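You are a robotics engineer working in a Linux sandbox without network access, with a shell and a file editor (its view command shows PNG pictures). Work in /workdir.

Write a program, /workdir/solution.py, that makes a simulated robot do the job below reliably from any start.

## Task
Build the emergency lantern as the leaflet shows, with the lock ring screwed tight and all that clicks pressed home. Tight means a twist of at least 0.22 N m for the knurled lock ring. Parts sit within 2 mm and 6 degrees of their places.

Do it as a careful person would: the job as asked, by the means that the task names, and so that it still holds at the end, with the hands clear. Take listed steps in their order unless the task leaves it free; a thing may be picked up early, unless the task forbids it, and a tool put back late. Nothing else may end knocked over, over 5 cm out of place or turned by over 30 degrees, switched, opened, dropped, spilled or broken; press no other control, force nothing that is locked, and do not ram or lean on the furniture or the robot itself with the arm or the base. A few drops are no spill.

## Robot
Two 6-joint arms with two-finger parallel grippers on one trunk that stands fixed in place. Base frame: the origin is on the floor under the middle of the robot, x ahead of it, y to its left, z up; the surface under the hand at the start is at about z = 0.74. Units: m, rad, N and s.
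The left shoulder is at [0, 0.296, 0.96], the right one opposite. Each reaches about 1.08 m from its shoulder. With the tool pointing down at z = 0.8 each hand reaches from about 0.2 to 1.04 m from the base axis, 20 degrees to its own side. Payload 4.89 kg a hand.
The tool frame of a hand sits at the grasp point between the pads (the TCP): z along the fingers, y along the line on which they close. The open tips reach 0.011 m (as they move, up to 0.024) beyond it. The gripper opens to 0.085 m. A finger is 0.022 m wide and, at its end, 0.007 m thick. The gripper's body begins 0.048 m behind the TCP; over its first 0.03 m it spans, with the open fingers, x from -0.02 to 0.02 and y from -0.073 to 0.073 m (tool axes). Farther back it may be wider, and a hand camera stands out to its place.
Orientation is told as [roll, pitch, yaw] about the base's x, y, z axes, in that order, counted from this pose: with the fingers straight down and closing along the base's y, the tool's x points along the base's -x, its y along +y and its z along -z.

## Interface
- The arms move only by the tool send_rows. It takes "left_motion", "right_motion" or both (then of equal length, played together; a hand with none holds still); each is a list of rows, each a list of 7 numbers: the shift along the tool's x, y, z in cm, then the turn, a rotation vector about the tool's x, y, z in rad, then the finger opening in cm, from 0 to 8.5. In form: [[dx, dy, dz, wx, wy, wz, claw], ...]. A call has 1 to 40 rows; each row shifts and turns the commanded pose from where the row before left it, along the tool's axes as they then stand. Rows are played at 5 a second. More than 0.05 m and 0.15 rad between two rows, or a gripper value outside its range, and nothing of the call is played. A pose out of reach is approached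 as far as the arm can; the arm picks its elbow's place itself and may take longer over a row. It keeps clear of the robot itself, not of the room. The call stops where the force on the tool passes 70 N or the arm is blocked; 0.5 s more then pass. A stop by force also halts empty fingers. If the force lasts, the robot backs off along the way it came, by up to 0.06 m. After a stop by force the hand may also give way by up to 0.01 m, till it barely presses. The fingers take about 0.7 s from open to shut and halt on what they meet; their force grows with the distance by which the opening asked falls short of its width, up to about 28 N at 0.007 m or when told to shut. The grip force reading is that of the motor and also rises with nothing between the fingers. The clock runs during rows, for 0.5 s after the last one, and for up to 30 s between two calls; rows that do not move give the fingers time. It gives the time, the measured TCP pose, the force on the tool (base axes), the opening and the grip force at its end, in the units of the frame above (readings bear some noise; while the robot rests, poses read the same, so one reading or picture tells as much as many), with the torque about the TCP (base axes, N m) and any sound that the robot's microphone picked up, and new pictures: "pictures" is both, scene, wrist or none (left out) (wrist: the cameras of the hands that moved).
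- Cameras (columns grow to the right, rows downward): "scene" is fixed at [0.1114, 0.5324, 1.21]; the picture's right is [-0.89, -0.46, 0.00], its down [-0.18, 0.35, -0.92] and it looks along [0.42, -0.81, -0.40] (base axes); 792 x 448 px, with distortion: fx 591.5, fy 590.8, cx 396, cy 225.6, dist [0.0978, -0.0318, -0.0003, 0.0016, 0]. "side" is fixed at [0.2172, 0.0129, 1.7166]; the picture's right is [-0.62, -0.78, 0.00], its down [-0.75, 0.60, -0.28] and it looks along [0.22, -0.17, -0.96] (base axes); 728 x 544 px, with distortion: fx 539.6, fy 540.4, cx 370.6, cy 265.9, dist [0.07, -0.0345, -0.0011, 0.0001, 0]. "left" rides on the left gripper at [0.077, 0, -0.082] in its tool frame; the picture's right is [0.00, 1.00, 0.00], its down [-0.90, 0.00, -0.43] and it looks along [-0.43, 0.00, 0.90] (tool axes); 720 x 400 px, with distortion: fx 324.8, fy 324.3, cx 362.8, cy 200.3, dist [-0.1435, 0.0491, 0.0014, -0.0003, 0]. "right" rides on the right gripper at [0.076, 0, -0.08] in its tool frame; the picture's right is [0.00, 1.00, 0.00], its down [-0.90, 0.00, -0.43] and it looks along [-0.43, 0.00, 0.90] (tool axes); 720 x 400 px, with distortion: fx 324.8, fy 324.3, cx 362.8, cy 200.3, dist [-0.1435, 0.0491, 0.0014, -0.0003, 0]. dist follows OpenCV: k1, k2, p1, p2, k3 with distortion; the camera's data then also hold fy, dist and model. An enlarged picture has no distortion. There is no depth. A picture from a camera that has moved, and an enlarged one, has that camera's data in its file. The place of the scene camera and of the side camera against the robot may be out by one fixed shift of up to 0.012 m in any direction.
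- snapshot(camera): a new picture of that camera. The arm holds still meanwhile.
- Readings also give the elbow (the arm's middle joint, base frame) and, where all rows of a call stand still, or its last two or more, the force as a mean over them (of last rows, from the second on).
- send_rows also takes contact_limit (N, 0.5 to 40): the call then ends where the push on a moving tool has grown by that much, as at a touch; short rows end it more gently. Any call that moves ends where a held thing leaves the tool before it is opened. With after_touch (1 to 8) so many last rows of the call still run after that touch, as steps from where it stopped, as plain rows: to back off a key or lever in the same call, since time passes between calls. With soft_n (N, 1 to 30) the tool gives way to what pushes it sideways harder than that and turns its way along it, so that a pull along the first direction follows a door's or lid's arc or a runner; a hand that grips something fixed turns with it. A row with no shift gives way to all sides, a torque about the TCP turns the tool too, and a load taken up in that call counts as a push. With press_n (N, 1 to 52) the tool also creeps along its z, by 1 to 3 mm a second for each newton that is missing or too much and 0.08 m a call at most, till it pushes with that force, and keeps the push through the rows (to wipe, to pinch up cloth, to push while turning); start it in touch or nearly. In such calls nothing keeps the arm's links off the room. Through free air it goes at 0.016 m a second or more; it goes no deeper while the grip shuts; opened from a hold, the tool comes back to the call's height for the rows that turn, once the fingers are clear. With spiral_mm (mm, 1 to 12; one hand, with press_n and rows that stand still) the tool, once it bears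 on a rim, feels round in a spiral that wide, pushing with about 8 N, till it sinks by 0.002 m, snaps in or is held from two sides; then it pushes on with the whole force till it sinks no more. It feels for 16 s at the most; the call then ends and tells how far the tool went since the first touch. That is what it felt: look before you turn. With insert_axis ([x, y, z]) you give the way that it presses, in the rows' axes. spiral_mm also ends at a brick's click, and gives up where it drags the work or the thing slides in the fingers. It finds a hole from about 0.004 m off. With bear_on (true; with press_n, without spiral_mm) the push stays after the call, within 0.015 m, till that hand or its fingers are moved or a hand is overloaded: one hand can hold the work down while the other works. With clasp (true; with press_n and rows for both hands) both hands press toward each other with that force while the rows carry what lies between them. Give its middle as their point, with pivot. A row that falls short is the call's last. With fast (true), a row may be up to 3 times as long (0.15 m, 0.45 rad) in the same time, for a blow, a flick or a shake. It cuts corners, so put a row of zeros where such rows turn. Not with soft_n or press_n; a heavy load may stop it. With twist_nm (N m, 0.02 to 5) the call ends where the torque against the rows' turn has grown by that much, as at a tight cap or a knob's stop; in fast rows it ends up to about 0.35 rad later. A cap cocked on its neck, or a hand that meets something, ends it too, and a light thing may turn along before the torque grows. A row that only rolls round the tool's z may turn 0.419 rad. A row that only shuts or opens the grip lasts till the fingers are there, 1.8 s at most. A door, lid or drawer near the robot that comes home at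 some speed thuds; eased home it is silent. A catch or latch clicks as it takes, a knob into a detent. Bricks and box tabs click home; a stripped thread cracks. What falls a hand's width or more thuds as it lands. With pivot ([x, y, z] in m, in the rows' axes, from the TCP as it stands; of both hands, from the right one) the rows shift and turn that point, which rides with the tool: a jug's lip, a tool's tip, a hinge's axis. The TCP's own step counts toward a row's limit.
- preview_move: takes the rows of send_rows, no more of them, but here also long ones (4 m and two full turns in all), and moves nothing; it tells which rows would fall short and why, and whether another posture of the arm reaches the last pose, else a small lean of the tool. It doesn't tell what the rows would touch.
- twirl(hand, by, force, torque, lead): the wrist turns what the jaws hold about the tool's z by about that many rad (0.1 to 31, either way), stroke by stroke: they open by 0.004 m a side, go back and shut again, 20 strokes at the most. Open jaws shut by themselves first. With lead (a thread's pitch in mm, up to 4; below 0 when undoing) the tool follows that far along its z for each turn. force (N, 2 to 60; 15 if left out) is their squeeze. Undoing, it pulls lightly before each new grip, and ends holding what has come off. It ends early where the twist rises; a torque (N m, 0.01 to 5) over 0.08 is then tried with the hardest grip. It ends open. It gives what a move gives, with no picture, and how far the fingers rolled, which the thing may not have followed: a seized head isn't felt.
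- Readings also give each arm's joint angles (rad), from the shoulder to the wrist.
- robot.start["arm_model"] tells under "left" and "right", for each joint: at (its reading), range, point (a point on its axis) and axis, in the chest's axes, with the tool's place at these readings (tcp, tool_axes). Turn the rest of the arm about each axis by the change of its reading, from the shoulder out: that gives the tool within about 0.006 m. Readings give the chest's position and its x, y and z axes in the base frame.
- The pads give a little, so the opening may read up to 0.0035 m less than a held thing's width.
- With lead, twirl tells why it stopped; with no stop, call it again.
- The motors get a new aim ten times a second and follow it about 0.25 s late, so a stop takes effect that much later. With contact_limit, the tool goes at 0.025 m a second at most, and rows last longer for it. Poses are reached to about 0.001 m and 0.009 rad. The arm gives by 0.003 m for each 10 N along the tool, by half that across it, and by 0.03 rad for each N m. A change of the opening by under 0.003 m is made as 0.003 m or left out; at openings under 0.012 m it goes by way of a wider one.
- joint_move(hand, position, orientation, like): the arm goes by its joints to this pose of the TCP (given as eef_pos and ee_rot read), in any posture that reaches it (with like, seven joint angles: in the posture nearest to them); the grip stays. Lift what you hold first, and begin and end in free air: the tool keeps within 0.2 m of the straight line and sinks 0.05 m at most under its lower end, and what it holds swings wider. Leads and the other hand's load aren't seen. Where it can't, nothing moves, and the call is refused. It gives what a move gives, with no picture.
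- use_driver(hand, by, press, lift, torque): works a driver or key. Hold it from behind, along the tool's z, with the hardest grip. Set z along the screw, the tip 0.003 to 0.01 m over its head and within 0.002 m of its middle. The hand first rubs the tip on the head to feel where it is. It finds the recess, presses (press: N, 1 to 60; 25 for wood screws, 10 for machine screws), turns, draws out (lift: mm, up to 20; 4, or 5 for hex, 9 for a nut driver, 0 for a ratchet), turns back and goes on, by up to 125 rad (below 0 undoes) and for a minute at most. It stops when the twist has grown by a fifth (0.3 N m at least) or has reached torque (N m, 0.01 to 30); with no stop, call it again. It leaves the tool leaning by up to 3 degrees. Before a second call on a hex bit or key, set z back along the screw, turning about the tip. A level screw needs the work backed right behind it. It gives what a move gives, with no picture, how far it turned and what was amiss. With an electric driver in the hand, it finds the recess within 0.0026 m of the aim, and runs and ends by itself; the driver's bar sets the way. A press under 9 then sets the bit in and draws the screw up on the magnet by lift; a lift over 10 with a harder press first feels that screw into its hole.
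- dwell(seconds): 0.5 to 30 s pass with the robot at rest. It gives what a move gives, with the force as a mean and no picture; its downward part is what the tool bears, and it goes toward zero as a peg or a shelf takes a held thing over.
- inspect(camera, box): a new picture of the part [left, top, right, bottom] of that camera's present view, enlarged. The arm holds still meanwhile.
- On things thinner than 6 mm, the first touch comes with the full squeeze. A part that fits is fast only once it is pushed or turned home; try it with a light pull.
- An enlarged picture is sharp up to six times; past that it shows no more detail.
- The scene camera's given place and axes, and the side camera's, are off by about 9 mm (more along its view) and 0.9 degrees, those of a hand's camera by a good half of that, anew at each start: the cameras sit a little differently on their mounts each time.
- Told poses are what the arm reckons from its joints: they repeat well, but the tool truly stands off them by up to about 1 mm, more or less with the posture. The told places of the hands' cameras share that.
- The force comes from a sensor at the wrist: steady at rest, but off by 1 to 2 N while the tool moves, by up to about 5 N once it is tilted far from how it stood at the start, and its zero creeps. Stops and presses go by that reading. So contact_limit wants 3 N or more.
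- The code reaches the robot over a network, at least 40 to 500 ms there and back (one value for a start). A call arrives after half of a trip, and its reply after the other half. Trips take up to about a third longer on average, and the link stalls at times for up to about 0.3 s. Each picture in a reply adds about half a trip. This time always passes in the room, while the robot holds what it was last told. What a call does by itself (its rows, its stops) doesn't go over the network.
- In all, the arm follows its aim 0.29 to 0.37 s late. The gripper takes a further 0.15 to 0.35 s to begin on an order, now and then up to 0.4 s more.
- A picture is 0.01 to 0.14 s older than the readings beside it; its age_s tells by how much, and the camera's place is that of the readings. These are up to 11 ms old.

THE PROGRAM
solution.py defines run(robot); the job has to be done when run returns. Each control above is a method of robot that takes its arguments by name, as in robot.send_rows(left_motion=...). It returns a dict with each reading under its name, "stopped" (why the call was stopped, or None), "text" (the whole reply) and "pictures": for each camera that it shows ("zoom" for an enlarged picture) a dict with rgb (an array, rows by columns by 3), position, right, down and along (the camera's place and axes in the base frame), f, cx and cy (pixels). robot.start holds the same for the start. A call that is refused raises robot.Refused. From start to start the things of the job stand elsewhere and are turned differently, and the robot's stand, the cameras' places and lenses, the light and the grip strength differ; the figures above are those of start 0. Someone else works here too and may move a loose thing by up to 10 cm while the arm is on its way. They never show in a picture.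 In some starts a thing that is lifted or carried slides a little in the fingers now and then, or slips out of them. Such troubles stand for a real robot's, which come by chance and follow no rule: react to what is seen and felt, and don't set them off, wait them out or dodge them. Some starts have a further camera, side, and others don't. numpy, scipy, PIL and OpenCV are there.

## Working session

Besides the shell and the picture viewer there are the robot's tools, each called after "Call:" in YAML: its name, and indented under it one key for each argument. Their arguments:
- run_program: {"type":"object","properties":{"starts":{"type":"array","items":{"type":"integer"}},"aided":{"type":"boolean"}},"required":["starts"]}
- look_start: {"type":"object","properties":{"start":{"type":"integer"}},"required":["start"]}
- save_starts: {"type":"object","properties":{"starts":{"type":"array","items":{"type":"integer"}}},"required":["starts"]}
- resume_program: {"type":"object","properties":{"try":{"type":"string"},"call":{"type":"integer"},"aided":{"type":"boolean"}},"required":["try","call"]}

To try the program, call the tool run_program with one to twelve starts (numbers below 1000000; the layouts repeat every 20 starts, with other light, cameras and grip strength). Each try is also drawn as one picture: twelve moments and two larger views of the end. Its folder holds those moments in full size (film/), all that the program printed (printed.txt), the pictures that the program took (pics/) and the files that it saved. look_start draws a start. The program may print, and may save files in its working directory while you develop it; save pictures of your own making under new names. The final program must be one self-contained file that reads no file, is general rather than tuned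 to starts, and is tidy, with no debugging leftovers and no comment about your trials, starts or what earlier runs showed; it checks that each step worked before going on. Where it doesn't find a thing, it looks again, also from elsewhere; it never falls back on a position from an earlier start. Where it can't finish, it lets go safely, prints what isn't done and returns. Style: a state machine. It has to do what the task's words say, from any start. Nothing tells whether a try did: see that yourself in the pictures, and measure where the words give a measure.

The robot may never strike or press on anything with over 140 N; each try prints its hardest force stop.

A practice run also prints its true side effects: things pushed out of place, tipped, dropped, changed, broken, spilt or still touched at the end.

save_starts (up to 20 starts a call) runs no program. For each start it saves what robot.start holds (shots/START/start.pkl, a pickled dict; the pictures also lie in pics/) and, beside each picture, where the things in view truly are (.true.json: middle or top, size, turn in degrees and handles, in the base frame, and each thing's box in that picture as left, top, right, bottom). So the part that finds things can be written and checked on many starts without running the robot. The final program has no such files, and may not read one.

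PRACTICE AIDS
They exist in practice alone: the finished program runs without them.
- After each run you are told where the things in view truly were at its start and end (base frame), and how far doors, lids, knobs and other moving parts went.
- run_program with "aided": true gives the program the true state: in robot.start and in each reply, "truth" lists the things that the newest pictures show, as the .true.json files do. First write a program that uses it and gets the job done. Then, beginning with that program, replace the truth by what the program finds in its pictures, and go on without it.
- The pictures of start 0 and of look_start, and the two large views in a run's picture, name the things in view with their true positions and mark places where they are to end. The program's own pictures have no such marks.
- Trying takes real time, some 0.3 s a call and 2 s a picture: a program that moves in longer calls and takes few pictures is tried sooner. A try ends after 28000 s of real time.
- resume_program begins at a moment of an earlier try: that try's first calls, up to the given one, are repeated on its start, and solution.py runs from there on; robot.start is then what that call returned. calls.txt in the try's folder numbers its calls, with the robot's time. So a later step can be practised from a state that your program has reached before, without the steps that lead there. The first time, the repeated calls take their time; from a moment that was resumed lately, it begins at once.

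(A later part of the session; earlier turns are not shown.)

```bash
cd /workdir; cat src/f_workshop.py
```

```text
# ---------------------------------------------------------------- moving and looking

class Workshop:
    """Takes the hands from place to place, looks at things, and keeps the bench up to date."""
    SEEN = 0.4  # the score from which a part counts as found

    def __init__(self, robot):
        self.link, self.bench = Link(robot), Bench()
        self.arms = self.right, self.left = Arm(self.link, 'right'), Arm(self.link, 'left')

    @property
    def holder(self):
        return next((arm for arm in self.arms if arm.part), None)

    def nearest(self, point):
        return min(self.arms, key=lambda arm: norm(arm.base - point))

    def park(self, arm):
        if apart(arm.tool, arm.rest)[0] > 0.02:
            arm.glide(*Terrain(self.bench).route(arm, arm.rest))

    def travel(self, arm, goal):
        self.park(self.left if arm is self.right else self.right)
        arm.glide(*Terrain(self.bench).route(arm, goal))

    def over(self, arm, tool, way, least):
        """The first pose with room all round on the way out from a pose."""
        tools = np.array([shifted(tool, distance * way) for distance in np.arange(least, 0.17, 0.005)])
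        terrain = Terrain(self.bench)
        return tools[np.argmax(terrain.passable(arm, tools, 12, 0) * 2 + terrain.passable(arm, tools, 3, 0))]

    def withdraw(self, arm):
        arm.glide(self.over(arm, arm.tool, UP if arm.part else way_out(arm.tool), 0.02), step=0.015)

    def overview(self, arm, x, y, yaw):
        """A picture from high over the table, for when nothing is known of it yet."""
        arm.glide(raised(arm.tool, max(0, 1.1 - arm.tool[2, 3])), hand_down([x, y, 1.13], yaw * arm.side))
        return arm.picture(box=[0, 0, 720, 400])

    def calibrate(self, arm):
        """Fits the hand's camera to its finger pads, with the table behind them."""
        attempts = []
        for y, yaw in product((-0.33, -0.22, -0.27) if arm is self.right else (0.1, 0.2, 0), (0, 0.6)):
            arm.camera = Camera()
            arm.camera.balance(self.overview(arm, 0.46, y, yaw).rgb)
            boxes = [170, 190, 570, 400], [110, 220, 340, 400], [400, 220, 630, 400]
            attempts.append((arm.camera.calibrate([arm.picture(box=box) for box in boxes]), arm.camera))
            note('calibrated', arm.name, f'{attempts[-1][0]:.2f}')
            if attempts[-1][0] > 0.72:
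                break
        support, arm.camera = max(attempts, key=first)
        if support < 0.5:
            raise Trouble(f'the {arm.name} camera does not show its fingers clearly')

    def find_boards(self):
        views = [arm.picture(box=[0, 0, 720, 400]) for arm in self.arms]
        for x, yaw in ((0.56, 0), (0.4, 0), (0.5, -0.6), (None, None)):
            self.bench.boards = boards_in(views)
            if self.bench.boards:
                return
            if x:
                views += [self.overview(self.left, x, 0.1, yaw), self.overview(self.right, x, -0.3, yaw)]
        raise Trouble('the parts boards are nowhere to be seen')

    def scan(self, arm, centre, yaws):
        """Pictures of the table round a point, from two or more sides."""
        views, terrain = [], Terrain(self.bench)
        for yaw in yaws:
            ahead = turn(yaw * UP)[:, 0]
            tools = np.array([hand_down(centre - (0.093 + short) * ahead + [0, aside, 0.259], yaw)
                              for aside in (0, 0.03, 0.06, 0.1) for short in (0, 0.04, 0.08)])
            fine = terrain.passable(arm, tools, 15)
            if fine.any():
                self.travel(arm, tools[np.argmax(fine)])
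                views += [arm.picture(centre + distance * ahead + 0.01 * UP, 0.23) for distance in (-0.095, 0.085)]
        return views

    def survey(self):
        """Notes where the parts lie."""
        bench = self.bench
        right, middle, left = bench.boards[0][:3, 3], bench.gap, bench.boards[1][:3, 3]
        views = self.scan(self.right, right, (0, -1.57)) + self.scan(self.right, middle, (-0.6, 1)) + self.scan(self.left, left, (0, 1.57))
        bench.boards = [Search(BOARD, views, []).fitted(T, (8, 4, 2, 1), [0.01, 0.01, 0.5 * MM, 0.001, 0.001, 0.05])[1] for T in bench.boards]
        for name in EASIEST_FIRST:
            centre = right if name in LAMP_PARTS else middle if name == 'chassis' else left
            score, T = self.search(PARTS[name], views).within(centre[:2] - [0.19, 0.21], centre[:2] + [0.18, 0.21], PARTS[name].rests)
            note('survey', name, score, T, [])
            if score > 0.6 * self.SEEN:
                bench.poses[name] = T

    def search(self, part, views, *without):
        return Search(part, views, self.bench.things(part.name, *without))

    def areas(self, part):
        """Yields (views, low corner, high corner): round the place where a part was last seen, then all over the bench."""
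        bench = self.bench
        last = bench.poses[part.name][:3, 3] * [1, 1, 0] + TABLE * UP if part.name in bench.poses else bench.gap
        for centre, reach in ((last, 0.14), *((bench.gap + [0, y, 0], 0.21) for y in (0, -0.22, 0.22))):
            arm = self.holder or self.nearest(centre)
            yield self.scan(arm, centre, np.array([-0.7, 0.2, 1.2]) * arm.side), centre[:2] - reach, centre[:2] + reach

    def sighted(self, part, views, low, high):
        """The best (score, T) of a loose part in an area: lying as usual, lying any other way, or lying on the lantern."""
        bench, search, found = self.bench, self.search(part, views), (0, None)
        tops = [bench.poses[name][2, 3] + height for name, height in (('chassis', 0.016), ('deck', 0.012)) if name in bench.built]
        tries = [(low, high, part.rests), (low, high, tuple(side for side in SIDES if side not in part.rests))]
        tries += [(*(bench.poses['chassis'][:2, 3] + [[-0.07], [0.07]]), tuple(SIDES), top) for top in tops[-1:]]
        for where in tries:
            if found[0] < 1.5 * self.SEEN:
                found = max(found, search.within(*where), key=first)
        note('find', part.name, *found, views)
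        return found

    def gone(self, part, views):
        """Whether the views show that a part is no longer where it was."""
        search, T = self.search(part, views), self.bench.poses[part.name]
        length = edge_support(part.mesh, T, search.showing(T), search.blockers)[2]
        return length > 6 * part.mesh.radius and search.fitted(T)[0] < 0.6 * self.SEEN

    def find(self, part):
        """Looks for a loose part, and for any others that turn out to have been knocked or moved."""
        bench = self.bench
        for views, low, high in self.areas(part):
            loose = [PARTS[name] for name in bench.poses if name not in bench.built + [part.name]]
            moved = {other: bench.poses.pop(other.name) for other in [other for other in loose if self.gone(other, views)]}
            score, T = self.sighted(part, views, low, high)
            if score > self.SEEN:
                bench.poses[part.name] = T
            for other, before in moved.items():
                support, now = self.sighted(other, views, before[:2, 3] - 0.1, before[:2, 3] + 0.1)
                bench.poses[other.name] = now if support > self.SEEN else before
            if score > self.SEEN:
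                return
        raise Trouble(f'the {part.name} is nowhere to be seen')

    def find_lantern(self):
        """Looks for what is built so far, by its outermost large part."""
        bench = self.bench
        part = PARTS['shell' if 'shell' in bench.built else 'chassis']
        before, shape = bench.poses[part.name], CASE if 'deck' in bench.built else part
        for views, low, high in self.areas(part):
            score, T = self.search(shape, views, *bench.built).within(low, high, ('bottom',), before[2, 3])
            note('lantern', part.name, score, T, views)
            if score > 0.5 * self.SEEN:
                yaw = lean_and_yaw(before[:3, :3])[1]
                yaw += wrapped(2 * (lean_and_yaw(T[:3, :3])[1] - yaw)) / 2
                bench.put(part.name, pose([*apply(T, shape.middle)[:2], before[2, 3]], turn(yaw * UP)))
                return self.refit(part, views)
        raise Trouble('the lantern is nowhere to be seen')

    def viewpoints(self, arm, part, count):
        """Poses from which the hand's camera sees a part close up, from sides as different as can be."""
        point, radius = apply(self.bench.poses[part.name], part.mesh.middle), part.mesh.radius
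        options = list(product(np.arange(12) * np.pi / 6, (0.35, 0), (0, 0.04, 0.09), (0, -0.07, 0.07)))
        tools = np.array([hand_down(point, yaw) @ pose(R=turn([0, -lean, 0])) @ pose([0, aside, -0.055 - radius - back])
                          for yaw, lean, back, aside in options])
        rays = unit((tools @ arm.camera.mount)[:, :3, 3] - point)
        sight = Terrain(self.bench, part.name).room(point + rays[:, None] * np.arange(radius, 0.15, 0.005)[:, None], 2)
        costs = np.array([0.5 * (0.35 - lean) + 4 * back + 2 * abs(aside) for _, lean, back, aside in options]) + (sight.min(1) < 0)
        costs[~Terrain(self.bench).passable(arm, tools, 15)] = np.inf
        chosen = []
        for _ in range(count):
            best = np.argmin(costs + 1.5 * np.max(rays @ rays[chosen].T, axis=1, initial=0))
            if costs[best] < np.inf:
                chosen.append(best)
                costs[best] = np.inf
        rolls = arm.posture(tools)[0][:, 5]
        return tools[sorted(chosen, key=lambda k: -abs(rolls[k] - rolls[chosen].min()))]

    def picture_of(self, arm, part):
        T = arm.carried if part is arm.part else self.bench.poses[part.name]
        return arm.picture(apply(T, part.mesh.middle), 0.025 + 1.7 * part.mesh.radius)

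    def locate(self, arm, part):
        """Looks at a loose part from three sides and notes how it lies."""
        views = []
        for tool in self.viewpoints(arm, part, 3):
            self.travel(arm, tool)
            views.append(self.picture_of(arm, part))
        search = self.search(part, views)
        score, T = search.polished(search.fitted(self.bench.poses[part.name], (4, 2, 1, 0.6)), tuple(SIDES))
        note('locate', part.name, score, T, views)
        if score < self.SEEN:
            raise Missing(part)
        self.bench.poses[part.name] = T

    def refit(self, part, views):
        """Notes where a part is now, which may have shifted and turned a little, but has not tipped."""
        search = self.search(part, views)
        score, T = search.fitted(self.bench.poses[part.name], (3, 1.5, 0.8, 0.5), (3 * MM, 3 * MM, 0.7 * MM, 1e-4, 1e-4, 0.04))
        note('refit', part.name, score, T, views, self.bench.poses[part.name])
        note('outline', f'{search.outline(T):.2f}')
        if search.outline(T) < self.SEEN:
            raise Missing(part)
        self.bench.put(part.name, T)

    def confirm(self, arm, part):
        """Makes sure with one more picture that nobody has moved a loose part since it was located."""
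        search, before = self.search(part, [self.picture_of(arm, part)]), self.bench.poses[part.name]
        score, T = search.fitted(before, (2, 1, 0.5), (2 * MM, 2 * MM, 0.01 * MM, 1e-4, 1e-4, 0.01))
        note('refit', part.name, score, T, search.views, before)
        note('outline', f'{search.outline(T):.2f}')
        if search.outline(T) < 0.5 or norm(apply(T, part.middle) - apply(before, part.middle)) > 2.5 * MM:
            raise Missing(part)

    def outlook(self, arm, hover, host):
        """A pose near hover, with the hand turned the same way, from which the fingers hide little of the host."""
        aside = unit(hover[:3, 1] * [1, 1, 0])
        ahead, T = np.cross(UP, aside), self.bench.poses[host.name]
        tools = np.array([shifted(hover, 0.05 * UP + x * ahead + y * aside) for y in (0, -0.06, 0.06) for x in (-0.03, 0.02, -0.07, 0.06)])
        tools, shown = [*tools[Terrain(self.bench).passable(arm, tools, 12)], hover], []
        for view in map(arm.preview, tools):
            edges = Edges(view, host.mesh, T, view.hand + self.bench.things(host.name), 150)
            normals = edges.normals[edges.outline]
            shown.append(np.linalg.eigvalsh(normals.T @ normals)[0] * edges.spacing / view.scale(T[:3, 3]))
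        note('shown', f'{(np.array(shown) / MM).round().astype(int)}')
        return tools[np.argmax(np.array(shown) >= 0.6 * max(shown))]

    def check_grip(self, arm, closely=False):
        """Looks at how the part sits between the fingers; returns whether it has slid."""
        part = arm.part
        view = self.picture_of(arm, part)
        move = arm.imprint.follow(view, self.bench.things())
        if move is not None:
            arm.grip = arm.grip @ inverse(move)
        if move is not None or closely:
            search, frame, slack = self.search(part, [view]), view.tool @ pose(0.012 * UP), (0.12 * MM, 0.15 * MM, 0.08 * MM, 0.002, 0.003, 0.002)
            fits = [search.judged(fit(part.mesh, shifted(arm.carried, off * MM * view.pose[:3, 1]), [view], frame, slack,
                                      np.array([1, 0.6, 0.4]) * MM, search.blockers)) for off in (0, -1, 1)]
            score, T = max((fits[0][0] + 0.2, fits[0][1]), *fits[1:], key=first)
            note('grip', part.name, score, T, [view], arm.carried, frame)
            arm.grip = inverse(T) @ view.tool
        note('held', part.name, 0, arm.carried, [] if closely or move is not None else [view])
        return move is not None


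class Handling(Workshop):
    """Picks parts up, sets them down and fits them."""
    HOME = 2.3 * MM  # how far over its seat a part may feel to be and still count as home
    TIGHT = 0.3  # the least twist that the ring has to stand, in N m: what is asked, and the thread's friction

    def pick(self, part, plan):
        arm = plan.arm
        arm.opening = min(plan.width + 2 * plan.gap, WIDE_OPEN)
        tool = plan.origin @ plan.grip
        way = way_out(tool)
        self.travel(arm, self.over(arm, tool, way, 0.03))
        self.confirm(arm, part)
        arm.aim(shifted(tool, (norm((arm.tool - tool)[:3, 3]) - 8 * MM) * way))
        arm.feel(tool, 5, 4 * MM)
        note('reach', tool, arm)
        if norm((arm.tool - tool)[:3, 3]) > 3 * MM:
            raise Trouble(f'the fingers met something on the way to the {part.name}')
        off = twist(inverse(tool) @ arm.tool) * [1, 0, 1, 0, 1, 0]
        arm.set_opening(0)
        note('closed', tool, arm)
        narrowest = part.size.min() if plan.purpose == 'shift' else plan.width
        if not narrowest - 4 * MM < arm.width < plan.width + 1.5 * MM:
            raise Trouble(f'the fingers did not close on the {part.name}')
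        arm.part, arm.grip, arm.span = part, plan.grip @ pose(off[:3], turn(off[3:])), arm.width
        del self.bench.poses[part.name]
        view = self.picture_of(arm, part)
        note('taken', part.name, 0, arm.carried, [view])
        arm.imprint = Imprint(view, (part.mesh, arm.carried), self.search(part, [view]).blockers(view))
        arm.feel(raised(arm.aimed, 0.015), 15, 3 * MM)
        arm.glide(self.over(arm, arm.tool, UP, 0.02))
        self.check_grip(arm, closely=plan.purpose != 'shift')

    def unload(self, arm):
        """Notes that the hand holds its part no longer."""
        self.bench.poses[arm.part.name], arm.part = arm.carried, None

    def release(self, arm, room):
        self.unload(arm)
        arm.set_opening(arm.width + 2 * room)
        self.withdraw(arm)

    def set_down(self, plan):
        arm = plan.arm
        self.travel(arm, self.over(arm, plan.place @ arm.grip, UP, 0.03))
        self.check_grip(arm)
        arm.aim(raised(plan.place @ arm.grip, 12 * MM))
        arm.feel(raised(plan.place @ arm.grip, -4 * MM), 3, MM)
        note('down', plan.place @ arm.grip, arm)
        self.release(arm, plan.room)

    def push(self, arm, level, force):
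        """Pushes straight down with that force; returns how far above a level the hand comes to rest."""
        arm.feel(raised(arm.aimed, level - arm.aimed[2, 3] - 3 * MM - 0.4 * MM * force), force, 1.5 * MM)
        note('push', raised(arm.aimed, level - arm.aimed[2, 3]), arm, force)
        return arm.tool[2, 3] - level

    def insert(self, plan, way):
        """Puts the part in the hand into its seat, turned that way round."""
        arm, part = plan.arm, plan.arm.part
        host = PARTS[part.host]

        def goal(height=0.):
            return raised(self.bench.seat(part) @ way @ arm.grip, height)

        hover = self.over(arm, goal(), UP, part.entry + 0.02)
        self.travel(arm, self.outlook(arm, hover, host))
        self.refit(host, [self.picture_of(arm, host)])
        self.check_grip(arm)
        self.travel(arm, goal(hover[2, 3] - goal()[2, 3]))
        for _ in range(3):
            arm.aim(goal(part.entry + 4 * MM))
            if not self.check_grip(arm):
                break
        note('aim', goal(), arm)
        level, captive = goal()[2, 3] + part.loose, np.clip((part.entry - part.loose) / 2, self.HOME, 4 * MM)
        proud = self.push(arm, level, 5)
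        if proud > MM:
            proud = self.push(arm, level, 10)
        # A part wedged on the lead-in slips in as the hand gives way sideways; one on the rim has to feel for the hole.
        for limit, rows, means in ((self.HOME, 10, dict(soft_n=1.5)), (captive, 2, dict(spiral_mm=3))):
            if proud > limit and not self.link.latched:
                arm.send([np.zeros(6)] * rows, press_n=11, insert_axis=(-arm.tool[2, :3]).tolist(), **means)
                note('spiral' if rows == 2 else 'soft', goal(), arm, 11)
                proud = self.push(arm, level, 4)
        if proud > captive and not self.link.latched:
            raise Trouble(f'the {part.name} does not go into its seat')
        self.release(arm, plan.room)
        self.bench.poses[part.name] = self.bench.seat(part) @ way

    def handiest(self, options):
        """Of lists of tool poses, one that an arm reaches in full, and that arm."""
        terrain = Terrain(self.bench)
        found = [(abs(arm.posture(tools)[0][:, 5]).max() + 5 * apart(arm.tool, tools[0])[0], arm, tools)
                 for tools in options for arm in self.arms if terrain.reachable(arm, np.vstack([tools, raised(tools, 0.06)])).all()]
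        if not found:
            raise Trouble('no hand gets at the lantern')
        return min(found, key=first)[1:]

    def press(self, part):
        """Presses on a part with the finger tips until it has clicked and sinks no further."""
        height, opening = np.array(part.press) * MM
        seat, terrain = self.bench.seat(part), Terrain(self.bench, part.name)
        fingers, body = hand_points(round(opening / MM), round(opening / MM))
        yaws = np.arange(4) * np.pi / 2 if opening == 0 else (0, np.pi)
        for aside in np.array([0, 3, 6]) * MM * np.sign(part.seat[0, 3]):
            tools = np.array([seat @ hand_down([aside, 0, height + tip_of(opening)], yaw) for yaw in yaws])
            tools = tools[terrain.clears(raised(tools, 2 * MM), fingers, 2, 0) & terrain.clears(tools, body, 3, MM)]
            if len(tools):
                break
        arm, (tool,) = self.handiest(tools[:, None])
        arm.opening = opening
        self.travel(arm, self.over(arm, tool, UP, part.loose + 0.02))
        for attempt, force in enumerate((22, 22, 26, 28, 34, 36, None)):
            arm.aim(raised(tool, part.loose + 5 * MM))
            proud = self.push(arm, tool[2, 3], 4)
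            if not force or not -self.HOME < proud < part.loose + self.HOME + MM or self.link.latched and proud < self.HOME:
                break
            if attempt % 2 and not opening:
                # Giving way sideways lets a part that is wedged on the lead-in of its socket slip to the middle.
                arm.send([np.zeros(6)] * 10, press_n=force, soft_n=1.5)
                note('soft', tool, arm, force)
                arm.glide(raised(arm.tool, 2 * MM), step=0.004)
            else:
                self.push(arm, tool[2, 3], force)
        self.withdraw(arm)
        if abs(proud) > self.HOME or not self.link.latched:
            raise Trouble(f'the {part.name} does not click home')

    def screw(self, ring):
        """Turns the ring down in strokes that miss the fuse holder, bearing on it so that the lantern stays put."""
        seat, width, stroke = self.bench.seat(ring), ring.size[0], 1.4
        sweeps = [np.array([seat @ hand_down((5 * MM + tip_of(width)) * UP, middle + share * stroke) for share in (0.5, 0, -0.5)])
                  for middle in (0, np.pi)]
        arm, (start, _, _) = self.handiest(sweeps)
        arm.opening = width + 10 * MM
        self.travel(arm, self.over(arm, start, UP, 0.03))
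        arm.aim(raised(start, 0.02))
        if arm.feel(start, 5, 4 * MM):
            raise Trouble('the fingers met something on the way to the ring')
        for _ in range(18):
            arm.aim(start)
            zero = arm.reading('moment')[2]
            arm.set_opening(0)
            if abs(arm.width - width) > 3.5 * MM:
                raise Trouble('the fingers did not close on the ring')
            arm.send([np.zeros(6)] * 3, press_n=12)
            arm.send([[0, 0, 0, 0, 0, stroke / 20]] * 20, press_n=12, twist_nm=0.15)
            # A stop by twist turns the hand back a little, so the last degrees go in short steps without one.
            most = 0
            for _ in range(10):
                note('stroke', start, arm, round(arm.reading('moment')[2] - zero, 2))
                now = arm.reading('moment')[2] - zero
                slipping, most = now < most > self.TIGHT, max(most, now)
                if slipping or now > 1.25 * self.TIGHT or apart(arm.tool, start)[1] > stroke - 0.05:
                    break
                arm.send([[0, 0, 0, 0, 0, 0.02]] * 2 + [np.zeros(6)] * 2, press_n=11)
            arm.set_opening(width + 10 * MM)
            if most > self.TIGHT:
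                return self.withdraw(arm)
        raise Trouble('the ring does not get tight')

    def verify(self, arm, part):
        """Looks from two sides at whether a part sits in its seat."""
        host = PARTS[part.host]
        views, wide, arm.opening = [], [], WIDE_OPEN
        for tool in self.viewpoints(arm, part, 2):
            self.travel(arm, tool)
            views.append(self.picture_of(arm, part))
            wide.append(self.picture_of(arm, host))
        self.refit(host, wide)
        expected, search = self.bench.poses[part.name], self.search(part, views)
        score, T = search.fitted(expected, (1.5, 1, 0.6), np.repeat([0.6 * MM, 0.01], 3))
        note('seated', part.name, score, T, views, expected)
        note('outline', f'{search.outline(T):.2f}')
        score, T = max((score + 0.15, T), *(search.fitted(raised(expected, rise), (4, 2, 1, 0.5)) for rise in (0, 5 * MM)), key=first)
        note('free', part.name, score, T, [], expected)
        if search.outline(T) < self.SEEN or not self.bench.seated(part, T):
            raise Trouble(f'the {part.name} does not sit in its seat')
```

```bash
cd /workdir; cat src/g_machine.py
```

```text
# ---------------------------------------------------------------- the job

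class Job:
    """The state machine. Each state is a method that returns the next state."""
    PATIENCE = 9  # how often a state may be entered for the sake of one part

    def __init__(self, robot):
        self.shop = Handling(robot)
        self.bench = self.shop.bench
        self.part, self.plan, self.way, self.attempts = None, None, None, 0
        self.visits, self.trouble, self.shifted = Counter(), None, False

    def run(self, state):
        while state:
            self.visits[state.__name__, self.part] += 1
            if self.visits[state.__name__, self.part] > self.PATIENCE:
                state = self.finish
            try:
                state = state()
            except (Trouble, ValueError, LookupError, cv2.error) as trouble:
                print(f'{state.__name__}: {trouble}')
                self.trouble, state = trouble, self.recover

    def calibrate(self):
        for arm in (self.shop.left, self.shop.right):
            self.shop.calibrate(arm)
        return self.survey

    def survey(self):
        self.shop.find_boards()
        self.shop.survey()
        return self.choose

    def choose(self):
        self.shifted = False
        self.part = next((part for name, part in PARTS.items() if name not in self.bench.built), None)
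        if self.part is None:
            return self.finish
        return self.locate if self.part.name in self.bench.poses else self.find

    def find(self):
        self.shop.find(self.part)
        return self.locate

    def locate(self):
        plan = self.planned()
        self.shop.locate(plan.arm if plan else self.shop.nearest(self.bench.poses[self.part.name][:3, 3]), self.part)
        return self.pick

    def planned(self):
        return Planner(self.bench, self.shop.arms, self.part).plan(self.shifted)

    def pick(self):
        self.plan, self.attempts = self.planned(), 0
        if not self.plan:
            raise Trouble(f'no grip takes the {self.part.name} to its seat')
        note('plan', self.plan)
        self.way = inverse(self.bench.seat(self.part)) @ self.plan.place
        self.shop.link.latched = False
        self.shop.pick(self.part, self.plan)
        return self.deliver

    def deliver(self):
        self.attempts += 1
        if self.attempts > 3:
            self.plan.place, self.plan.room, self.plan.purpose = self.plan.origin, self.plan.gap, 'shift'
        return self.insert if self.plan.purpose == 'fit' and self.part.host else self.set_down

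    def set_down(self):
        self.shop.set_down(self.plan)
        self.shifted = self.plan.purpose == 'shift' and self.plan.place is not self.plan.origin
        return {'fit': self.found_base, 'regrip': self.locate, 'shift': self.find}[self.plan.purpose]

    def found_base(self):
        """The chassis stands where the lantern is to be built."""
        self.shop.locate(self.plan.arm, self.part)
        T = self.bench.poses[self.part.name]
        lean, yaw = lean_and_yaw(T[:3, :3])
        if norm(lean) > 0.05 or apart(T, self.plan.place)[0] > 0.02:
            raise Trouble('the chassis does not stand in its place')
        self.bench.poses[self.part.name] = pose([*T[:2, 3], TABLE], turn(yaw * UP))
        self.bench.built.append(self.part.name)
        return self.choose

    def insert(self):
        self.shop.insert(self.plan, self.way)
        self.bench.built.append(self.part.name)
        return self.fasten

    def fasten(self):
        if self.part.press:
            self.shop.press(self.part)
        elif self.part.name == 'ring':
            self.shop.screw(self.part)
        return self.verify

    def verify(self):
        self.shop.verify(self.plan.arm, self.part)
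        return self.choose

    def recover(self):
        """Gets the hands out of the way, and decides what to look for or to do again."""
        shop, bench, part = self.shop, self.bench, self.part
        if part is None:
            return self.calibrate
        missing = self.trouble.part if isinstance(self.trouble, Missing) else None
        for arm in shop.arms:
            if arm.part and (arm.slipped or arm.part is missing):
                shop.unload(arm)
            if not arm.part and not arm.opening:
                arm.set_opening(arm.width + 5 * MM)
            if not Terrain(bench).passable(arm, arm.tool[None], 10, 0)[0]:
                shop.withdraw(arm)
        return self.find_lantern if missing not in (None, part) or part.name in bench.built else self.resume

    def find_lantern(self):
        self.shop.find_lantern()
        return self.resume

    def resume(self):
        if self.shop.holder:
            return self.deliver
        if self.part.name not in self.bench.built:
            return self.find
        return self.fasten if self.visits['fasten', self.part] < 2 else self.examine

    def examine(self):
        """A part that has failed its checks twice is taken out again, unless a closer look shows it in its seat."""
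        part = self.part
        self.bench.built.remove(part.name)
        self.shop.locate(self.plan.arm, part)
        if not self.bench.seated(part, self.bench.poses[part.name]):
            return self.pick
        print(f'The {part.name} looks seated, but has not passed its checks.')
        self.bench.built.append(part.name)
        return self.choose

    def finish(self):
        """Lets go of whatever is still held, clears the hands away, and tells what is left undone."""
        shop = self.shop
        try:
            if shop.holder:
                self.plan.place, self.plan.room, self.plan.purpose = self.plan.origin, self.plan.gap, 'shift'
                shop.set_down(self.plan)
            for arm in shop.arms if self.bench.boards else ():
                shop.park(arm)
        except Trouble as trouble:
            print(f'finish: {trouble}')
        undone = list(PARTS)[list(PARTS).index(self.part.name):] if self.part else [] if self.bench.built else list(PARTS)
        print('Not fitted: ' + ', '.join(undone) if undone else 'The lantern is built.')


def run(robot):
    job = Job(robot)
    job.run(job.calibrate)
```

```bash
cd /workdir; cat runs/027_start*/log.txt | grep -E "REST" | sed -E 's/^\[[0-9]+\] //' | sort -k2,2 -s | awk '{print}' | cut -c1-90 | awk '{printf "%s z=%s tilt=%s | ", $2,$5,$7; if (NR%5==0) print ""}' | head -40; echo; for k in DROP REST FINDFAIL FINDWRONG NOPLAN AFTER TROUBLE skip; do echo $k $(cat runs/027_start*/log.txt | grep -c "\] $k"); done
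```

```text
battery z=0.75] tilt=90 | battery z=0.772] tilt=90 | battery z=0.753] tilt=100 | battery z=0.01] tilt=90 | battery z=0.758] tilt=180 | 
battery z=0.756] tilt=91 | battery z=0.754] tilt=90 | battery z=0.75] tilt=90 | battery z=0.757] tilt=56 | battery z=0.762] tilt=8 | 
card z=0.749] tilt=90 | card z=0.749] tilt=90 | card z=0.743] tilt=90 | card z=0.743] tilt=90 | card z=0.749] tilt=90 | 
card z=0.743] tilt=90 | card z=0.743] tilt=90 | chassis z=0.768] tilt=6 | chassis z=0.755] tilt=178 | chassis z=0.755] tilt=178 | 
chassis z=0.755] tilt=178 | chassis z=0.755] tilt=178 | chassis z=0.755] tilt=0 | chassis z=0.759] tilt=3 | chassis z=0.755] tilt=0 | 
chassis z=0.761] tilt=0 | deck z=0.756] tilt=0 | deck z=0.759] tilt=3 | deck z=0.771] tilt=19 | deck z=0.76] tilt=9 | 
deck z=0.756] tilt=0 | deck z=0.759] tilt=3 | deck z=0.759] tilt=3 | deck z=0.762] tilt=5 | diode z=0.763] tilt=90 | 
diode z=0.757] tilt=90 | diode z=0.753] tilt=0 | diode z=0.754] tilt=146 | diode z=0.757] tilt=90 | diode z=0.756] tilt=15 | 
diode z=0.757] tilt=90 | diode z=0.753] tilt=0 | diode z=0.753] tilt=180 | diode z=0.763] tilt=90 | diode z=0.753] tilt=0 | 
dome z=0.773] tilt=0 | dome z=0.773] tilt=0 | dome z=0.77] tilt=129 | dome z=0.767] tilt=180 | dome z=0.767] tilt=180 | 
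dome z=0.762] tilt=93 | dome z=0.022] tilt=93 | dome z=0.77] tilt=160 | dome z=0.762] tilt=93 | dome z=0.762] tilt=93 | 
fuse z=0.749] tilt=91 | fuse z=0.75] tilt=90 | fuse z=0.75] tilt=90 | fuse z=0.75] tilt=90 | fuse z=0.744] tilt=90 | 
fuse z=0.748] tilt=84 | fuse z=0.757] tilt=180 | handle z=0.792] tilt=175 | handle z=0.792] tilt=3 | handle z=0.748] tilt=90 | 
jack z=0.748] tilt=90 | jack z=0.756] tilt=0 | jack z=0.761] tilt=90 | jack z=0.748] tilt=90 | jack z=0.748] tilt=90 | 
jack z=0.748] tilt=89 | jack z=0.754] tilt=90 | jack z=0.748] tilt=90 | jack z=0.748] tilt=90 | jack z=0.748] tilt=90 | 
knob z=0.747] tilt=0 | knob z=0.749] tilt=89 | knob z=0.749] tilt=86 | knob z=0.747] tilt=0 | knob z=0.749] tilt=90 | 
knob z=0.749] tilt=86 | knob z=0.747] tilt=0 | knob z=0.747] tilt=0 | knob z=0.749] tilt=86 | knob z=0.749] tilt=86 | 
knob z=0.753] tilt=0 | knob z=0.753] tilt=0 | reflector z=0.749] tilt=0 | reflector z=0.749] tilt=0 | reflector z=0.755] tilt=180 | 
reflector z=0.749] tilt=0 | reflector z=0.752] tilt=11 | reflector z=0.758] tilt=90 | reflector z=0.749] tilt=0 | reflector z=0.755] tilt=180 | 
reflector z=0.749] tilt=180 | reflector z=0.758] tilt=90 | reflector z=0.763] tilt=90 | relay z=0.758] tilt=90 | relay z=0.752] tilt=90 | 
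relay z=0.752] tilt=90 | relay z=0.76] tilt=90 | relay z=0.754] tilt=90 | relay z=0.759] tilt=180 | relay z=0.752] tilt=90 | 
relay z=0.752] tilt=90 | ring z=0.75] tilt=7 | ring z=0.759] tilt=28 | ring z=0.746] tilt=180 | ring z=0.75] tilt=172 | 
ring z=0.752] tilt=0 | ring z=0.752] tilt=12 | ring z=0.752] tilt=0 | ring z=0.75] tilt=173 | ring z=0.752] tilt=180 | 
ring z=0.774] tilt=90 | rocker z=0.748] tilt=90 | rocker z=0.748] tilt=90 | rocker z=0.754] tilt=90 | rocker z=0.764] tilt=180 | 
rocker z=0.748] tilt=90 | rocker z=0.755] tilt=90 | rocker z=0.748] tilt=90 | rocker z=0.761] tilt=90 | rocker z=0.762] tilt=0 | 
rocker z=0.749] tilt=91 | shell z=0.771] tilt=4 | shell z=0.775] tilt=14 | 
DROP 146
REST 128
FINDFAIL 28
FINDWRONG 7
NOPLAN 0
AFTER 62
TROUBLE 51
skip 3
```

```bash
cd /workdir; grep -E "FINDFAIL|FINDWRONG|NOPLAN|TROUBLE" runs/027_start*/log.txt | sed -E 's/runs\/027_start//; s/\/log.txt//' | cut -c1-210 | head -70
```

```text
40:[77] TROUBLE shell Trouble('the fingers did not close on the shell')
40:[135] FINDFAIL diode the diode is nowhere to be seen {'name': 'finned diode block', 'centre': [0.253, -0.335, 0.013], 'size': [0.034, 0.034, 0.025], 'yaw': -156.0, 'tilt': 0, 'foot_top_z': [0.0, 0.025]}
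40:[135] TROUBLE diode Trouble('the diode is nowhere to be seen')
40:[325] FINDFAIL dome the dome is nowhere to be seen {'name': 'white diffuser dome', 'centre': [0.495, -0.163, 0.762], 'size': [0.046, 0.046, 0.054], 'yaw': 52.0, 'tilt': 93, 'foot_top_z': [0.734, 0.79]}
40:[325] TROUBLE dome Trouble('the dome is nowhere to be seen')
40:[415] FINDFAIL handle the handle is nowhere to be seen {'name': 'lantern handle', 'centre': [0.313, 0.357, 0.007], 'size': [0.13, 0.014, 0.097], 'yaw': -54.0, 'tilt': 89, 'foot_top_z': [-0.001, 0.014]}
40:[415] TROUBLE handle Trouble('the handle is nowhere to be seen')
40:[522] FINDFAIL jack the jack is nowhere to be seen {'name': 'charging jack panel', 'centre': [0.535, -0.151, 0.755], 'size': [0.031, 0.015, 0.032], 'yaw': 76.0, 'tilt': 44, 'foot_top_z': [0.738, 0.772]}
40:[522] TROUBLE jack Trouble('the jack is nowhere to be seen')
40:[614] FINDFAIL relay the relay is nowhere to be seen {'name': 'lantern relay', 'centre': [0.06, 0.089, 0.152], 'size': [0.028, 0.024, 0.038], 'yaw': -67.0, 'tilt': 90, 'foot_top_z': [0.14, 0.164]}
40:[614] TROUBLE relay Trouble('the relay is nowhere to be seen')
41:[133] TROUBLE shell Trouble('the fingers did not close on the shell')
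41:[332] TROUBLE diode Missing('the diode is not where it was')
41:[470] TROUBLE rocker Missing('the rocker is not where it was')
41:[529] FINDFAIL handle the handle is nowhere to be seen {'name': 'lantern handle', 'centre': [0.563, -0.065, 0.761], 'size': [0.13, 0.014, 0.097], 'yaw': 177.0, 'tilt': 98, 'foot_top_z': [0.745, 0.777]}
41:[529] TROUBLE handle Trouble('the handle is nowhere to be seen')
41:[586] FINDFAIL ring the ring is nowhere to be seen {'name': 'knurled lock ring', 'centre': [0.62, -0.144, 0.761], 'size': [0.057, 0.057, 0.013], 'yaw': 38.0, 'tilt': 34, 'foot_top_z': [0.735, 0.788]}
41:[586] TROUBLE ring Trouble('the ring is nowhere to be seen')
42:[163] FINDFAIL handle the handle is nowhere to be seen {'name': 'lantern handle', 'centre': [0.621, -0.026, 0.794], 'size': [0.13, 0.014, 0.097], 'yaw': -84.0, 'tilt': 160, 'foot_top_z': [0.746, 0.842]}
42:[163] TROUBLE handle Trouble('the handle is nowhere to be seen')
42:[252] TROUBLE shell Trouble('the fingers did not close on the shell')
42:[310] FINDFAIL fuse the fuse is nowhere to be seen {'name': 'yellow lantern fuse', 'centre': [0.488, -0.079, 0.017], 'size': [0.009, 0.029, 0.034], 'yaw': 138.0, 'tilt': 180, 'foot_top_z': [0.0, 0.034]}
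42:[310] TROUBLE fuse Trouble('the fuse is nowhere to be seen')
42:[347] FINDWRONG ring
42:[353] TROUBLE ring Missing('the ring is not where it was')
42:[490] FINDWRONG deck
42:[496] TROUBLE deck Missing('the deck is not where it was')
42:[531] TROUBLE diode Missing('the diode is not where it was')
43:[119] FINDFAIL battery the battery is nowhere to be seen {'name': 'blue battery block', 'centre': [0.5, -0.226, 0.765], 'size': [0.052, 0.02, 0.036], 'yaw': -178.0, 'tilt': 163, 'foot_top_z': [0.74, 0.79]}
43:[119] TROUBLE battery Trouble('the battery is nowhere to be seen')
43:[316] FINDFAIL rocker the rocker is nowhere to be seen {'name': 'rocker switch panel', 'centre': [0.504, -0.259, 0.75], 'size': [0.031, 0.017, 0.032], 'yaw': -5.0, 'tilt': 90, 'foot_top_z': [0.738, 0.763]}
43:[316] TROUBLE rocker Trouble('the rocker is nowhere to be seen')
43:[363] FINDWRONG diode
43:[369] TROUBLE diode Missing('the diode is not where it was')
43:[416] FINDWRONG dome
43:[422] TROUBLE dome Missing('the dome is not where it was')
46:[83] TROUBLE shell Trouble('the fingers did not close on the shell')
46:[174] FINDWRONG battery
46:[174] TROUBLE battery Missing('the battery is not where it was')
48:[270] TROUBLE shell Trouble('the fingers did not close on the shell')
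48:[393] FINDFAIL handle the handle is nowhere to be seen {'name': 'lantern handle', 'centre': [0.168, -0.176, 0.045], 'size': [0.13, 0.014, 0.097], 'yaw': -116.0, 'tilt': 121, 'foot_top_z': [-0.001, 0.092]}
48:[393] TROUBLE handle Trouble('the handle is nowhere to be seen')
50:[362] TROUBLE handle Missing('the handle is not where it was')
50:[430] TROUBLE diode Missing('the diode is not where it was')
50:[560] FINDFAIL chassis the chassis is nowhere to be seen {'name': 'lantern chassis', 'centre': [0.586, -0.153, 0.759], 'size': [0.138, 0.058, 0.031], 'yaw': 110.0, 'tilt': 126, 'foot_top_z': [0.726, 0.791]}
50:[560] TROUBLE chassis Trouble('the chassis is nowhere to be seen')
55:[86] FINDFAIL handle the handle is nowhere to be seen {'name': 'lantern handle', 'centre': [0.518, -0.084, 0.782], 'size': [0.13, 0.014, 0.097], 'yaw': -118.0, 'tilt': 74, 'foot_top_z': [0.739, 0.825]}
55:[86] TROUBLE handle Trouble('the handle is nowhere to be seen')
55:[316] FINDWRONG dome
55:[316] TROUBLE dome Missing('the dome is not where it was')
55:[439] FINDFAIL deck the deck is nowhere to be seen {'name': 'lantern deck', 'centre': [0.502, -0.165, 0.763], 'size': [0.138, 0.058, 0.032], 'yaw': -1.0, 'tilt': 168, 'foot_top_z': [0.736, 0.79]}
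55:[439] TROUBLE deck Trouble('the deck is nowhere to be seen')
55:[516] TROUBLE card Trouble('the fingers met something on the way to the card')
55:[622] FINDFAIL chassis the chassis is nowhere to be seen {'name': 'lantern chassis', 'centre': [0.47, -0.25, 0.812], 'size': [0.138, 0.058, 0.031], 'yaw': 2.0, 'tilt': 2, 'foot_top_z': [0.794, 0.83]}
55:[622] TROUBLE chassis Trouble('the chassis is nowhere to be seen')
56:[120] FINDFAIL fuse the fuse is nowhere to be seen {'name': 'yellow lantern fuse', 'centre': [0.635, -0.13, 0.017], 'size': [0.009, 0.029, 0.034], 'yaw': 91.0, 'tilt': 180, 'foot_top_z': [0.0, 0.034]}
56:[120] TROUBLE fuse Trouble('the fuse is nowhere to be seen')
56:[546] TROUBLE shell Trouble('the fingers did not close on the shell')
56:[671] FINDFAIL deck the deck is nowhere to be seen {'name': 'lantern deck', 'centre': [0.659, -0.199, 0.774], 'size': [0.138, 0.058, 0.032], 'yaw': -126.0, 'tilt': 20, 'foot_top_z': [0.736, 0.813]}
56:[671] TROUBLE deck Trouble('the deck is nowhere to be seen')
57:[118] FINDFAIL rocker the rocker is nowhere to be seen {'name': 'rocker switch panel', 'centre': [0.719, -0.164, 0.766], 'size': [0.031, 0.017, 0.032], 'yaw': -64.0, 'tilt': 103, 'foot_top_z': [0.754, 0.779]
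57:[118] TROUBLE rocker Trouble('the rocker is nowhere to be seen')
57:[234] FINDFAIL ring the ring is nowhere to be seen {'name': 'knurled lock ring', 'centre': [0.684, -0.18, 0.762], 'size': [0.057, 0.057, 0.013], 'yaw': 125.0, 'tilt': 141, 'foot_top_z': [0.738, 0.787]}
57:[234] TROUBLE ring Trouble('the ring is nowhere to be seen')
57:[289] FINDFAIL handle the handle is nowhere to be seen {'name': 'lantern handle', 'centre': [0.568, -0.164, 0.803], 'size': [0.13, 0.014, 0.097], 'yaw': -120.0, 'tilt': 14, 'foot_top_z': [0.74, 0.866]}
57:[289] TROUBLE handle Trouble('the handle is nowhere to be seen')
57:[504] FINDFAIL relay the relay is nowhere to be seen {'name': 'lantern relay', 'centre': [0.684, -0.182, 0.761], 'size': [0.028, 0.024, 0.038], 'yaw': 158.0, 'tilt': 118, 'foot_top_z': [0.74, 0.783]}
57:[504] TROUBLE relay Trouble('the relay is nowhere to be seen')
57:[550] FINDWRONG diode
57:[556] TROUBLE diode Missing('the diode is not where it was')
```

```bash
cd /workdir; for s in 40 41 42 46 48 56; do echo "-- $s"; awk '/==== part shell/{f=1;print;next} /==== part/{f=0} f' runs/027_start$s/log.txt | cut -c1-170 | head -14; done
```

```text
-- 40
[65] ==== part shell real 207
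[72] locate shell 0.82  terr [0 1 0] tilt 0/0 yaw 178/178.0
[74] refit shell 0.70 moved [0 -0.5 0 0 0 0] terr [0 0 0] tilt 0/0 yaw 178/178.0
[74] outline 0.77
[76] reach off [0 0 0.2] [-0.2 -0.2 0.1] F [-0 0 1] w 72.0 
[77] closed off [0 -0.5 0.4] [-0.1 -0.1 0.2] F [0 0 1] w 62.3 
[77] TROUBLE shell Trouble('the fingers did not close on the shell')
-- 41
[121] ==== part shell real 428
[128] locate shell 0.88  terr [0 0 0] tilt 0/0 yaw 140/140.0
[130] refit shell 0.74 moved [0 -0.3 0 0 0 0.1] terr [0 -1 0] tilt 0/0 yaw 140/140.0
[130] outline 0.87
[132] reach off [-0.3 0 0.5] [-0.2 0.2 0] F [0 0 0] w 72.3 
[133] closed off [-0.3 -0.1 0.6] [0.1 -0.2 0.2] F [0 1 1] w 62.1 
[133] TROUBLE shell Trouble('the fingers did not close on the shell')
-- 42
[241] ==== part shell real 903
[247] locate shell 0.75  terr [0 1 0] tilt 0/0 yaw -13/-13.0
[249] refit shell 0.76 moved [0.2 -0.1 0 0 0 -0.1] terr [0 1 0] tilt 0/0 yaw -13/-13.0
[249] outline 0.81
[251] reach off [0.5 -0.4 0.8] [-0.2 0.1 0] F [0 0 0] w 72.1 
[252] closed off [0.5 -0.4 0.9] [-0.2 0.1 0] F [0 0 0] w 61.2 
[252] TROUBLE shell Trouble('the fingers did not close on the shell')
-- 46
[71] ==== part shell real 229
[78] locate shell 0.91  terr [0 0 0] tilt 0/0 yaw -76/-76.0
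[80] refit shell 0.72 moved [0 -0.1 0 0 0 0] terr [0 0 0] tilt 0/0 yaw -76/-76.0
[80] outline 0.87
[82] reach off [0.2 -0.5 0] [0 0.1 -0.2] F [0 0 1] w 72.5 
[83] closed off [0.2 -0.5 0] [0.1 0.1 -0.1] F [0 0 0] w 62.4 
[83] TROUBLE shell Trouble('the fingers did not close on the shell')
-- 48
[257] ==== part shell real 861
[264] locate shell 0.89  terr [0 0 0] tilt 0/0 yaw 113/113.0
[266] refit shell 0.73 moved [-0.2 -0.1 0 0 0 0] terr [-1 0 0] tilt 0/0 yaw 113/113.0
[266] outline 0.86
[269] reach off [0.1 0 -0.1] [-0.1 0 -0.1] F [0 0 0] w 72.0 
[270] closed off [0.2 0 0.2] [0.1 0.1 -0.1] F [0 0 0] w 62.6 
[270] TROUBLE shell Trouble('the fingers did not close on the shell')
-- 56
[534] ==== part shell real 1849
[541] locate shell 0.84  terr [0 0 0] tilt 0/0 yaw 49/49.0
[543] refit shell 0.74 moved [0.2 0 0 0 0 0] terr [0 0 0] tilt 0/0 yaw 49/49.0
[543] outline 0.78
[545] reach off [-0.2 0.5 -0.6] [0.1 -0.1 0.1] F [0 1 1] w 72.9 
[546] closed off [-0.2 0.4 -0.3] [0.1 -0.1 0.1] F [0 1 1] w 62.9 
[546] TROUBLE shell Trouble('the fingers did not close on the shell')
```

```bash
cd /workdir; grep -hE "FINDFAIL|FINDWRONG|NOPLAN|TROUBLE" runs/027_start5[89]/log.txt | cut -c1-200; for s in 40 41 42 43 46 48 50 55 56 57 58 59; do grep -E "\] (REST|AFTER|plan) " runs/027_start$s/log.txt | awk -v s=$s '$2=="REST"{printf "\n%s %s t%s:", s,$3,$8} $2=="AFTER"{printf " %s->%s", $4,$6}' ; done | grep -e '->' | sort -k2,2 -s
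```

```text
[224] FINDFAIL handle there is no free way for the arm {'name': 'lantern handle', 'centre': [0.925, -0.357, 0.829], 'size': [0.13, 0.014, 0.097], 'yaw': -90.0, 'tilt': 0, 'foot_top_z': [0.78, 0.877]}
[224] TROUBLE handle Trouble('there is no free way for the arm')
[408] TROUBLE jack Trouble('the fingers met something on the way to the jack')
[462] FINDFAIL ring the ring is nowhere to be seen {'name': 'knurled lock ring', 'centre': [0.849, -0.165, 0.774], 'size': [0.057, 0.057, 0.013], 'yaw': -85.0, 'tilt': 6, 'foot_top_z': [0.764, 0.784]}
[462] TROUBLE ring Trouble('the ring is nowhere to be seen')
[475] TROUBLE chassis Trouble('the fingers met something on the way to the chassis')
[518] TROUBLE battery Missing('the battery is not where it was')
[675] FINDFAIL shell the shell is nowhere to be seen {'name': 'slotted lantern shell', 'centre': [0.7, -0.129, 0.79], 'size': [0.138, 0.058, 0.058], 'yaw': 20.0, 'tilt': 4, 'foot_top_z': [0.758, 0.822
[675] TROUBLE shell Trouble('the shell is nowhere to be seen')
[129] FINDFAIL handle the handle is nowhere to be seen {'name': 'lantern handle', 'centre': [0.523, -0.149, 0.747], 'size': [0.13, 0.014, 0.097], 'yaw': -106.0, 'tilt': 89, 'foot_top_z': [0.739, 0.754
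[129] TROUBLE handle Trouble('the handle is nowhere to be seen')
[220] FINDFAIL deck the deck is nowhere to be seen {'name': 'lantern deck', 'centre': [0.585, -0.214, 0.775], 'size': [0.138, 0.058, 0.032], 'yaw': -81.0, 'tilt': 13, 'foot_top_z': [0.743, 0.806]}
[220] TROUBLE deck Trouble('the deck is nowhere to be seen')
[323] TROUBLE shell Trouble('the fingers did not close on the shell')
[466] FINDFAIL chassis the chassis is nowhere to be seen {'name': 'lantern chassis', 'centre': [0.64, 0.034, 0.797], 'size': [0.138, 0.058, 0.031], 'yaw': 16.0, 'tilt': 46, 'foot_top_z': [0.742, 0.851
[466] TROUBLE chassis Trouble('the chassis is nowhere to be seen')
43 chassis t178: shift->178
43 chassis t178: shift->178
43 chassis t178: shift->178
43 chassis t0: shift->0
41 diode t90: shift->90 regrip->90
46 diode t90: regrip->90 fit->0
56 diode t180: regrip->90 fit->0
46 dome t180: regrip->93 fit->0
48 dome t180: regrip->93 fit->0
50 dome t93: fit->0
56 dome t160: regrip->93 fit->0
58 dome t93: fit->0
59 dome t93: fit->0
41 jack t90: fit->0
48 jack t90: regrip->180
50 jack t90: fit->0
55 jack t89: regrip->90 fit->0
57 jack t90: regrip->90 regrip->180
58 jack t90: shift->90
59 jack t90: regrip->180
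42 knob t86: shift->86 regrip->0
46 knob t90: regrip->90 fit->0
48 knob t86: fit->0
56 knob t86: shift->86 fit->0
42 reflector t180: regrip->90 fit->0
50 reflector t90: regrip->90 fit->0
57 reflector t180: regrip->90 fit->0
58 reflector t180: regrip->90 fit->0
59 reflector t90: shift->90 fit->0
43 ring t180: regrip->90 fit->0
46 ring t172: regrip->90 fit->0
56 ring t173: regrip->90 fit->0
59 ring t90: regrip->90 fit->0
40 rocker t90: regrip->90 fit->0
42 rocker t90: regrip->90 fit->0
48 rocker t90: regrip->180
55 rocker t90: regrip->90 fit->0
59 rocker t91: regrip->90 fit->0
```

```bash
cd /workdir; for d in runs/026_start* runs/023_start*; do grep -A8 -E "== pick shell" $d/log.txt | grep -E "plan|closed" | cut -c1-130; done; grep -A14 "==== part shell" runs/027_start{43,50,55,57,58}/log.txt | grep -E "closed|locate" | cut -c1-160
```

```text
[193] plan left fit cost 0.1 w 58 gap 7/7 tilt 0/0 grip [-0.  -0.  41.8]
[198] closed off [0.1 -0.3 0.2] [0.2 0 0] F [0 -1 0] w 58.0 
[190] plan left fit cost 0.1 w 58 gap 7/7 tilt 0/0 grip [ 0.  -0.  41.8]
[195] closed off [0.1 0 -0.2] [0 0.1 0] F [0 1 0] w 58.1 
[201] plan right fit cost 0.1 w 58 gap 7/7 tilt 0/0 grip [ 0.   0.  41.8]
[207] closed off [0.4 0.1 -0.3] [-0.2 -0.1 0] F [0 0 0] w 58.1 
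[224] plan left fit cost 0.1 w 58 gap 7/7 tilt 0/0 grip [ 0.   0.  28.3]
[229] closed off [0 0.1 0.2] [0 0.1 -0.1] F [-1 -0 0] w 58.8 
[170] plan left fit cost 0.3 w 58 gap 7/7 tilt 15/15 grip [-2.3  0.  37.4]
[175] closed off [-0.2 0.3 0.3] [-0.2 0.1 0.1] F [1 0 3] w 58.0 
[168] plan left fit cost 0.1 w 58 gap 7/7 tilt 0/0 grip [ 0.   0.  41.8]
[173] closed off [0.7 -0.3 -0.2] [0 -0.1 -0.1] F [0 0 0] w 58.1 
[171] plan right fit cost 0.1 w 58 gap 7/7 tilt 6/0 grip [-0.  -0.  28.3]
[176] closed off [-0.4 -0.4 -0.4] [-0.1 0.1 -0.2] F [0 -1 0] w 59.1 
[197] plan right fit cost 0.1 w 58 gap 7/7 tilt 0/0 grip [ 0.   0.  28.3]
[202] closed off [0 0.1 0.5] [0.1 0 -0.1] F [-1 -1 1] w 58.9 
[178] plan left fit cost 0.1 w 58 gap 7/7 tilt 0/0 grip [ 0.   0.  41.8]
[183] closed off [0.4 0.1 0.5] [0.1 -0.1 0] F [0 0 0] w 58.1 
[172] plan right fit cost 0.1 w 58 gap 7/7 tilt 0/0 grip [-0.  -0.  28.3]
[177] closed off [0.2 0.3 0.5] [-0.1 -0.1 0] F [0 1 0] w 58.7 
[170] plan right fit cost 0.1 w 58 gap 7/7 tilt 0/0 grip [ 0.  -0.  28.3]
[175] closed off [-0.1 -0.4 0.3] [0 0 0.1] F [-1 1 3] w 59.2 
[288] plan left fit cost 0.5 w 58 gap 7/7 tilt 8/0 grip [-0.   0.  58.7]
[293] closed off [0.8 -0.1 0.1] [-0.2 0 0] F [1 0 1] w 58.1 
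[175] plan left fit cost 0.1 w 58 gap 7/7 tilt 6/0 grip [ 0.  -0.  28.3]
[180] closed off [-0.3 0.7 -0.5] [-0.1 -0.1 0] F [0 0 0] w 59.2 
runs/027_start50/log.txt-[217] locate shell 0.85  terr [0 0 0] tilt 0/0 yaw 119/119.0
runs/027_start50/log.txt-[224] closed off [0.3 0.1 0.6] [0 -0.1 -0.1] F [0 -0 0] w 58.1 
runs/027_start50/log.txt-[246] locate shell 0.81  terr [0 0 0] tilt 4/4 yaw 95/95.0
runs/027_start55/log.txt-[525] locate shell 0.74  terr [-1 0 0] tilt 0/0 yaw -54/-54.0
runs/027_start55/log.txt-[530] closed off [0.4 0.1 0] [0.1 0 -0.1] F [0 -1 2] w 58.0 
runs/027_start58/log.txt-[626] locate shell 0.85  terr [0 0 0] tilt 0/0 yaw 13/13.0
runs/027_start58/log.txt-[631] closed off [-0.1 0.3 0.4] [0.1 -0.1 0.2] F [-0 0 1] w 58.0 
```

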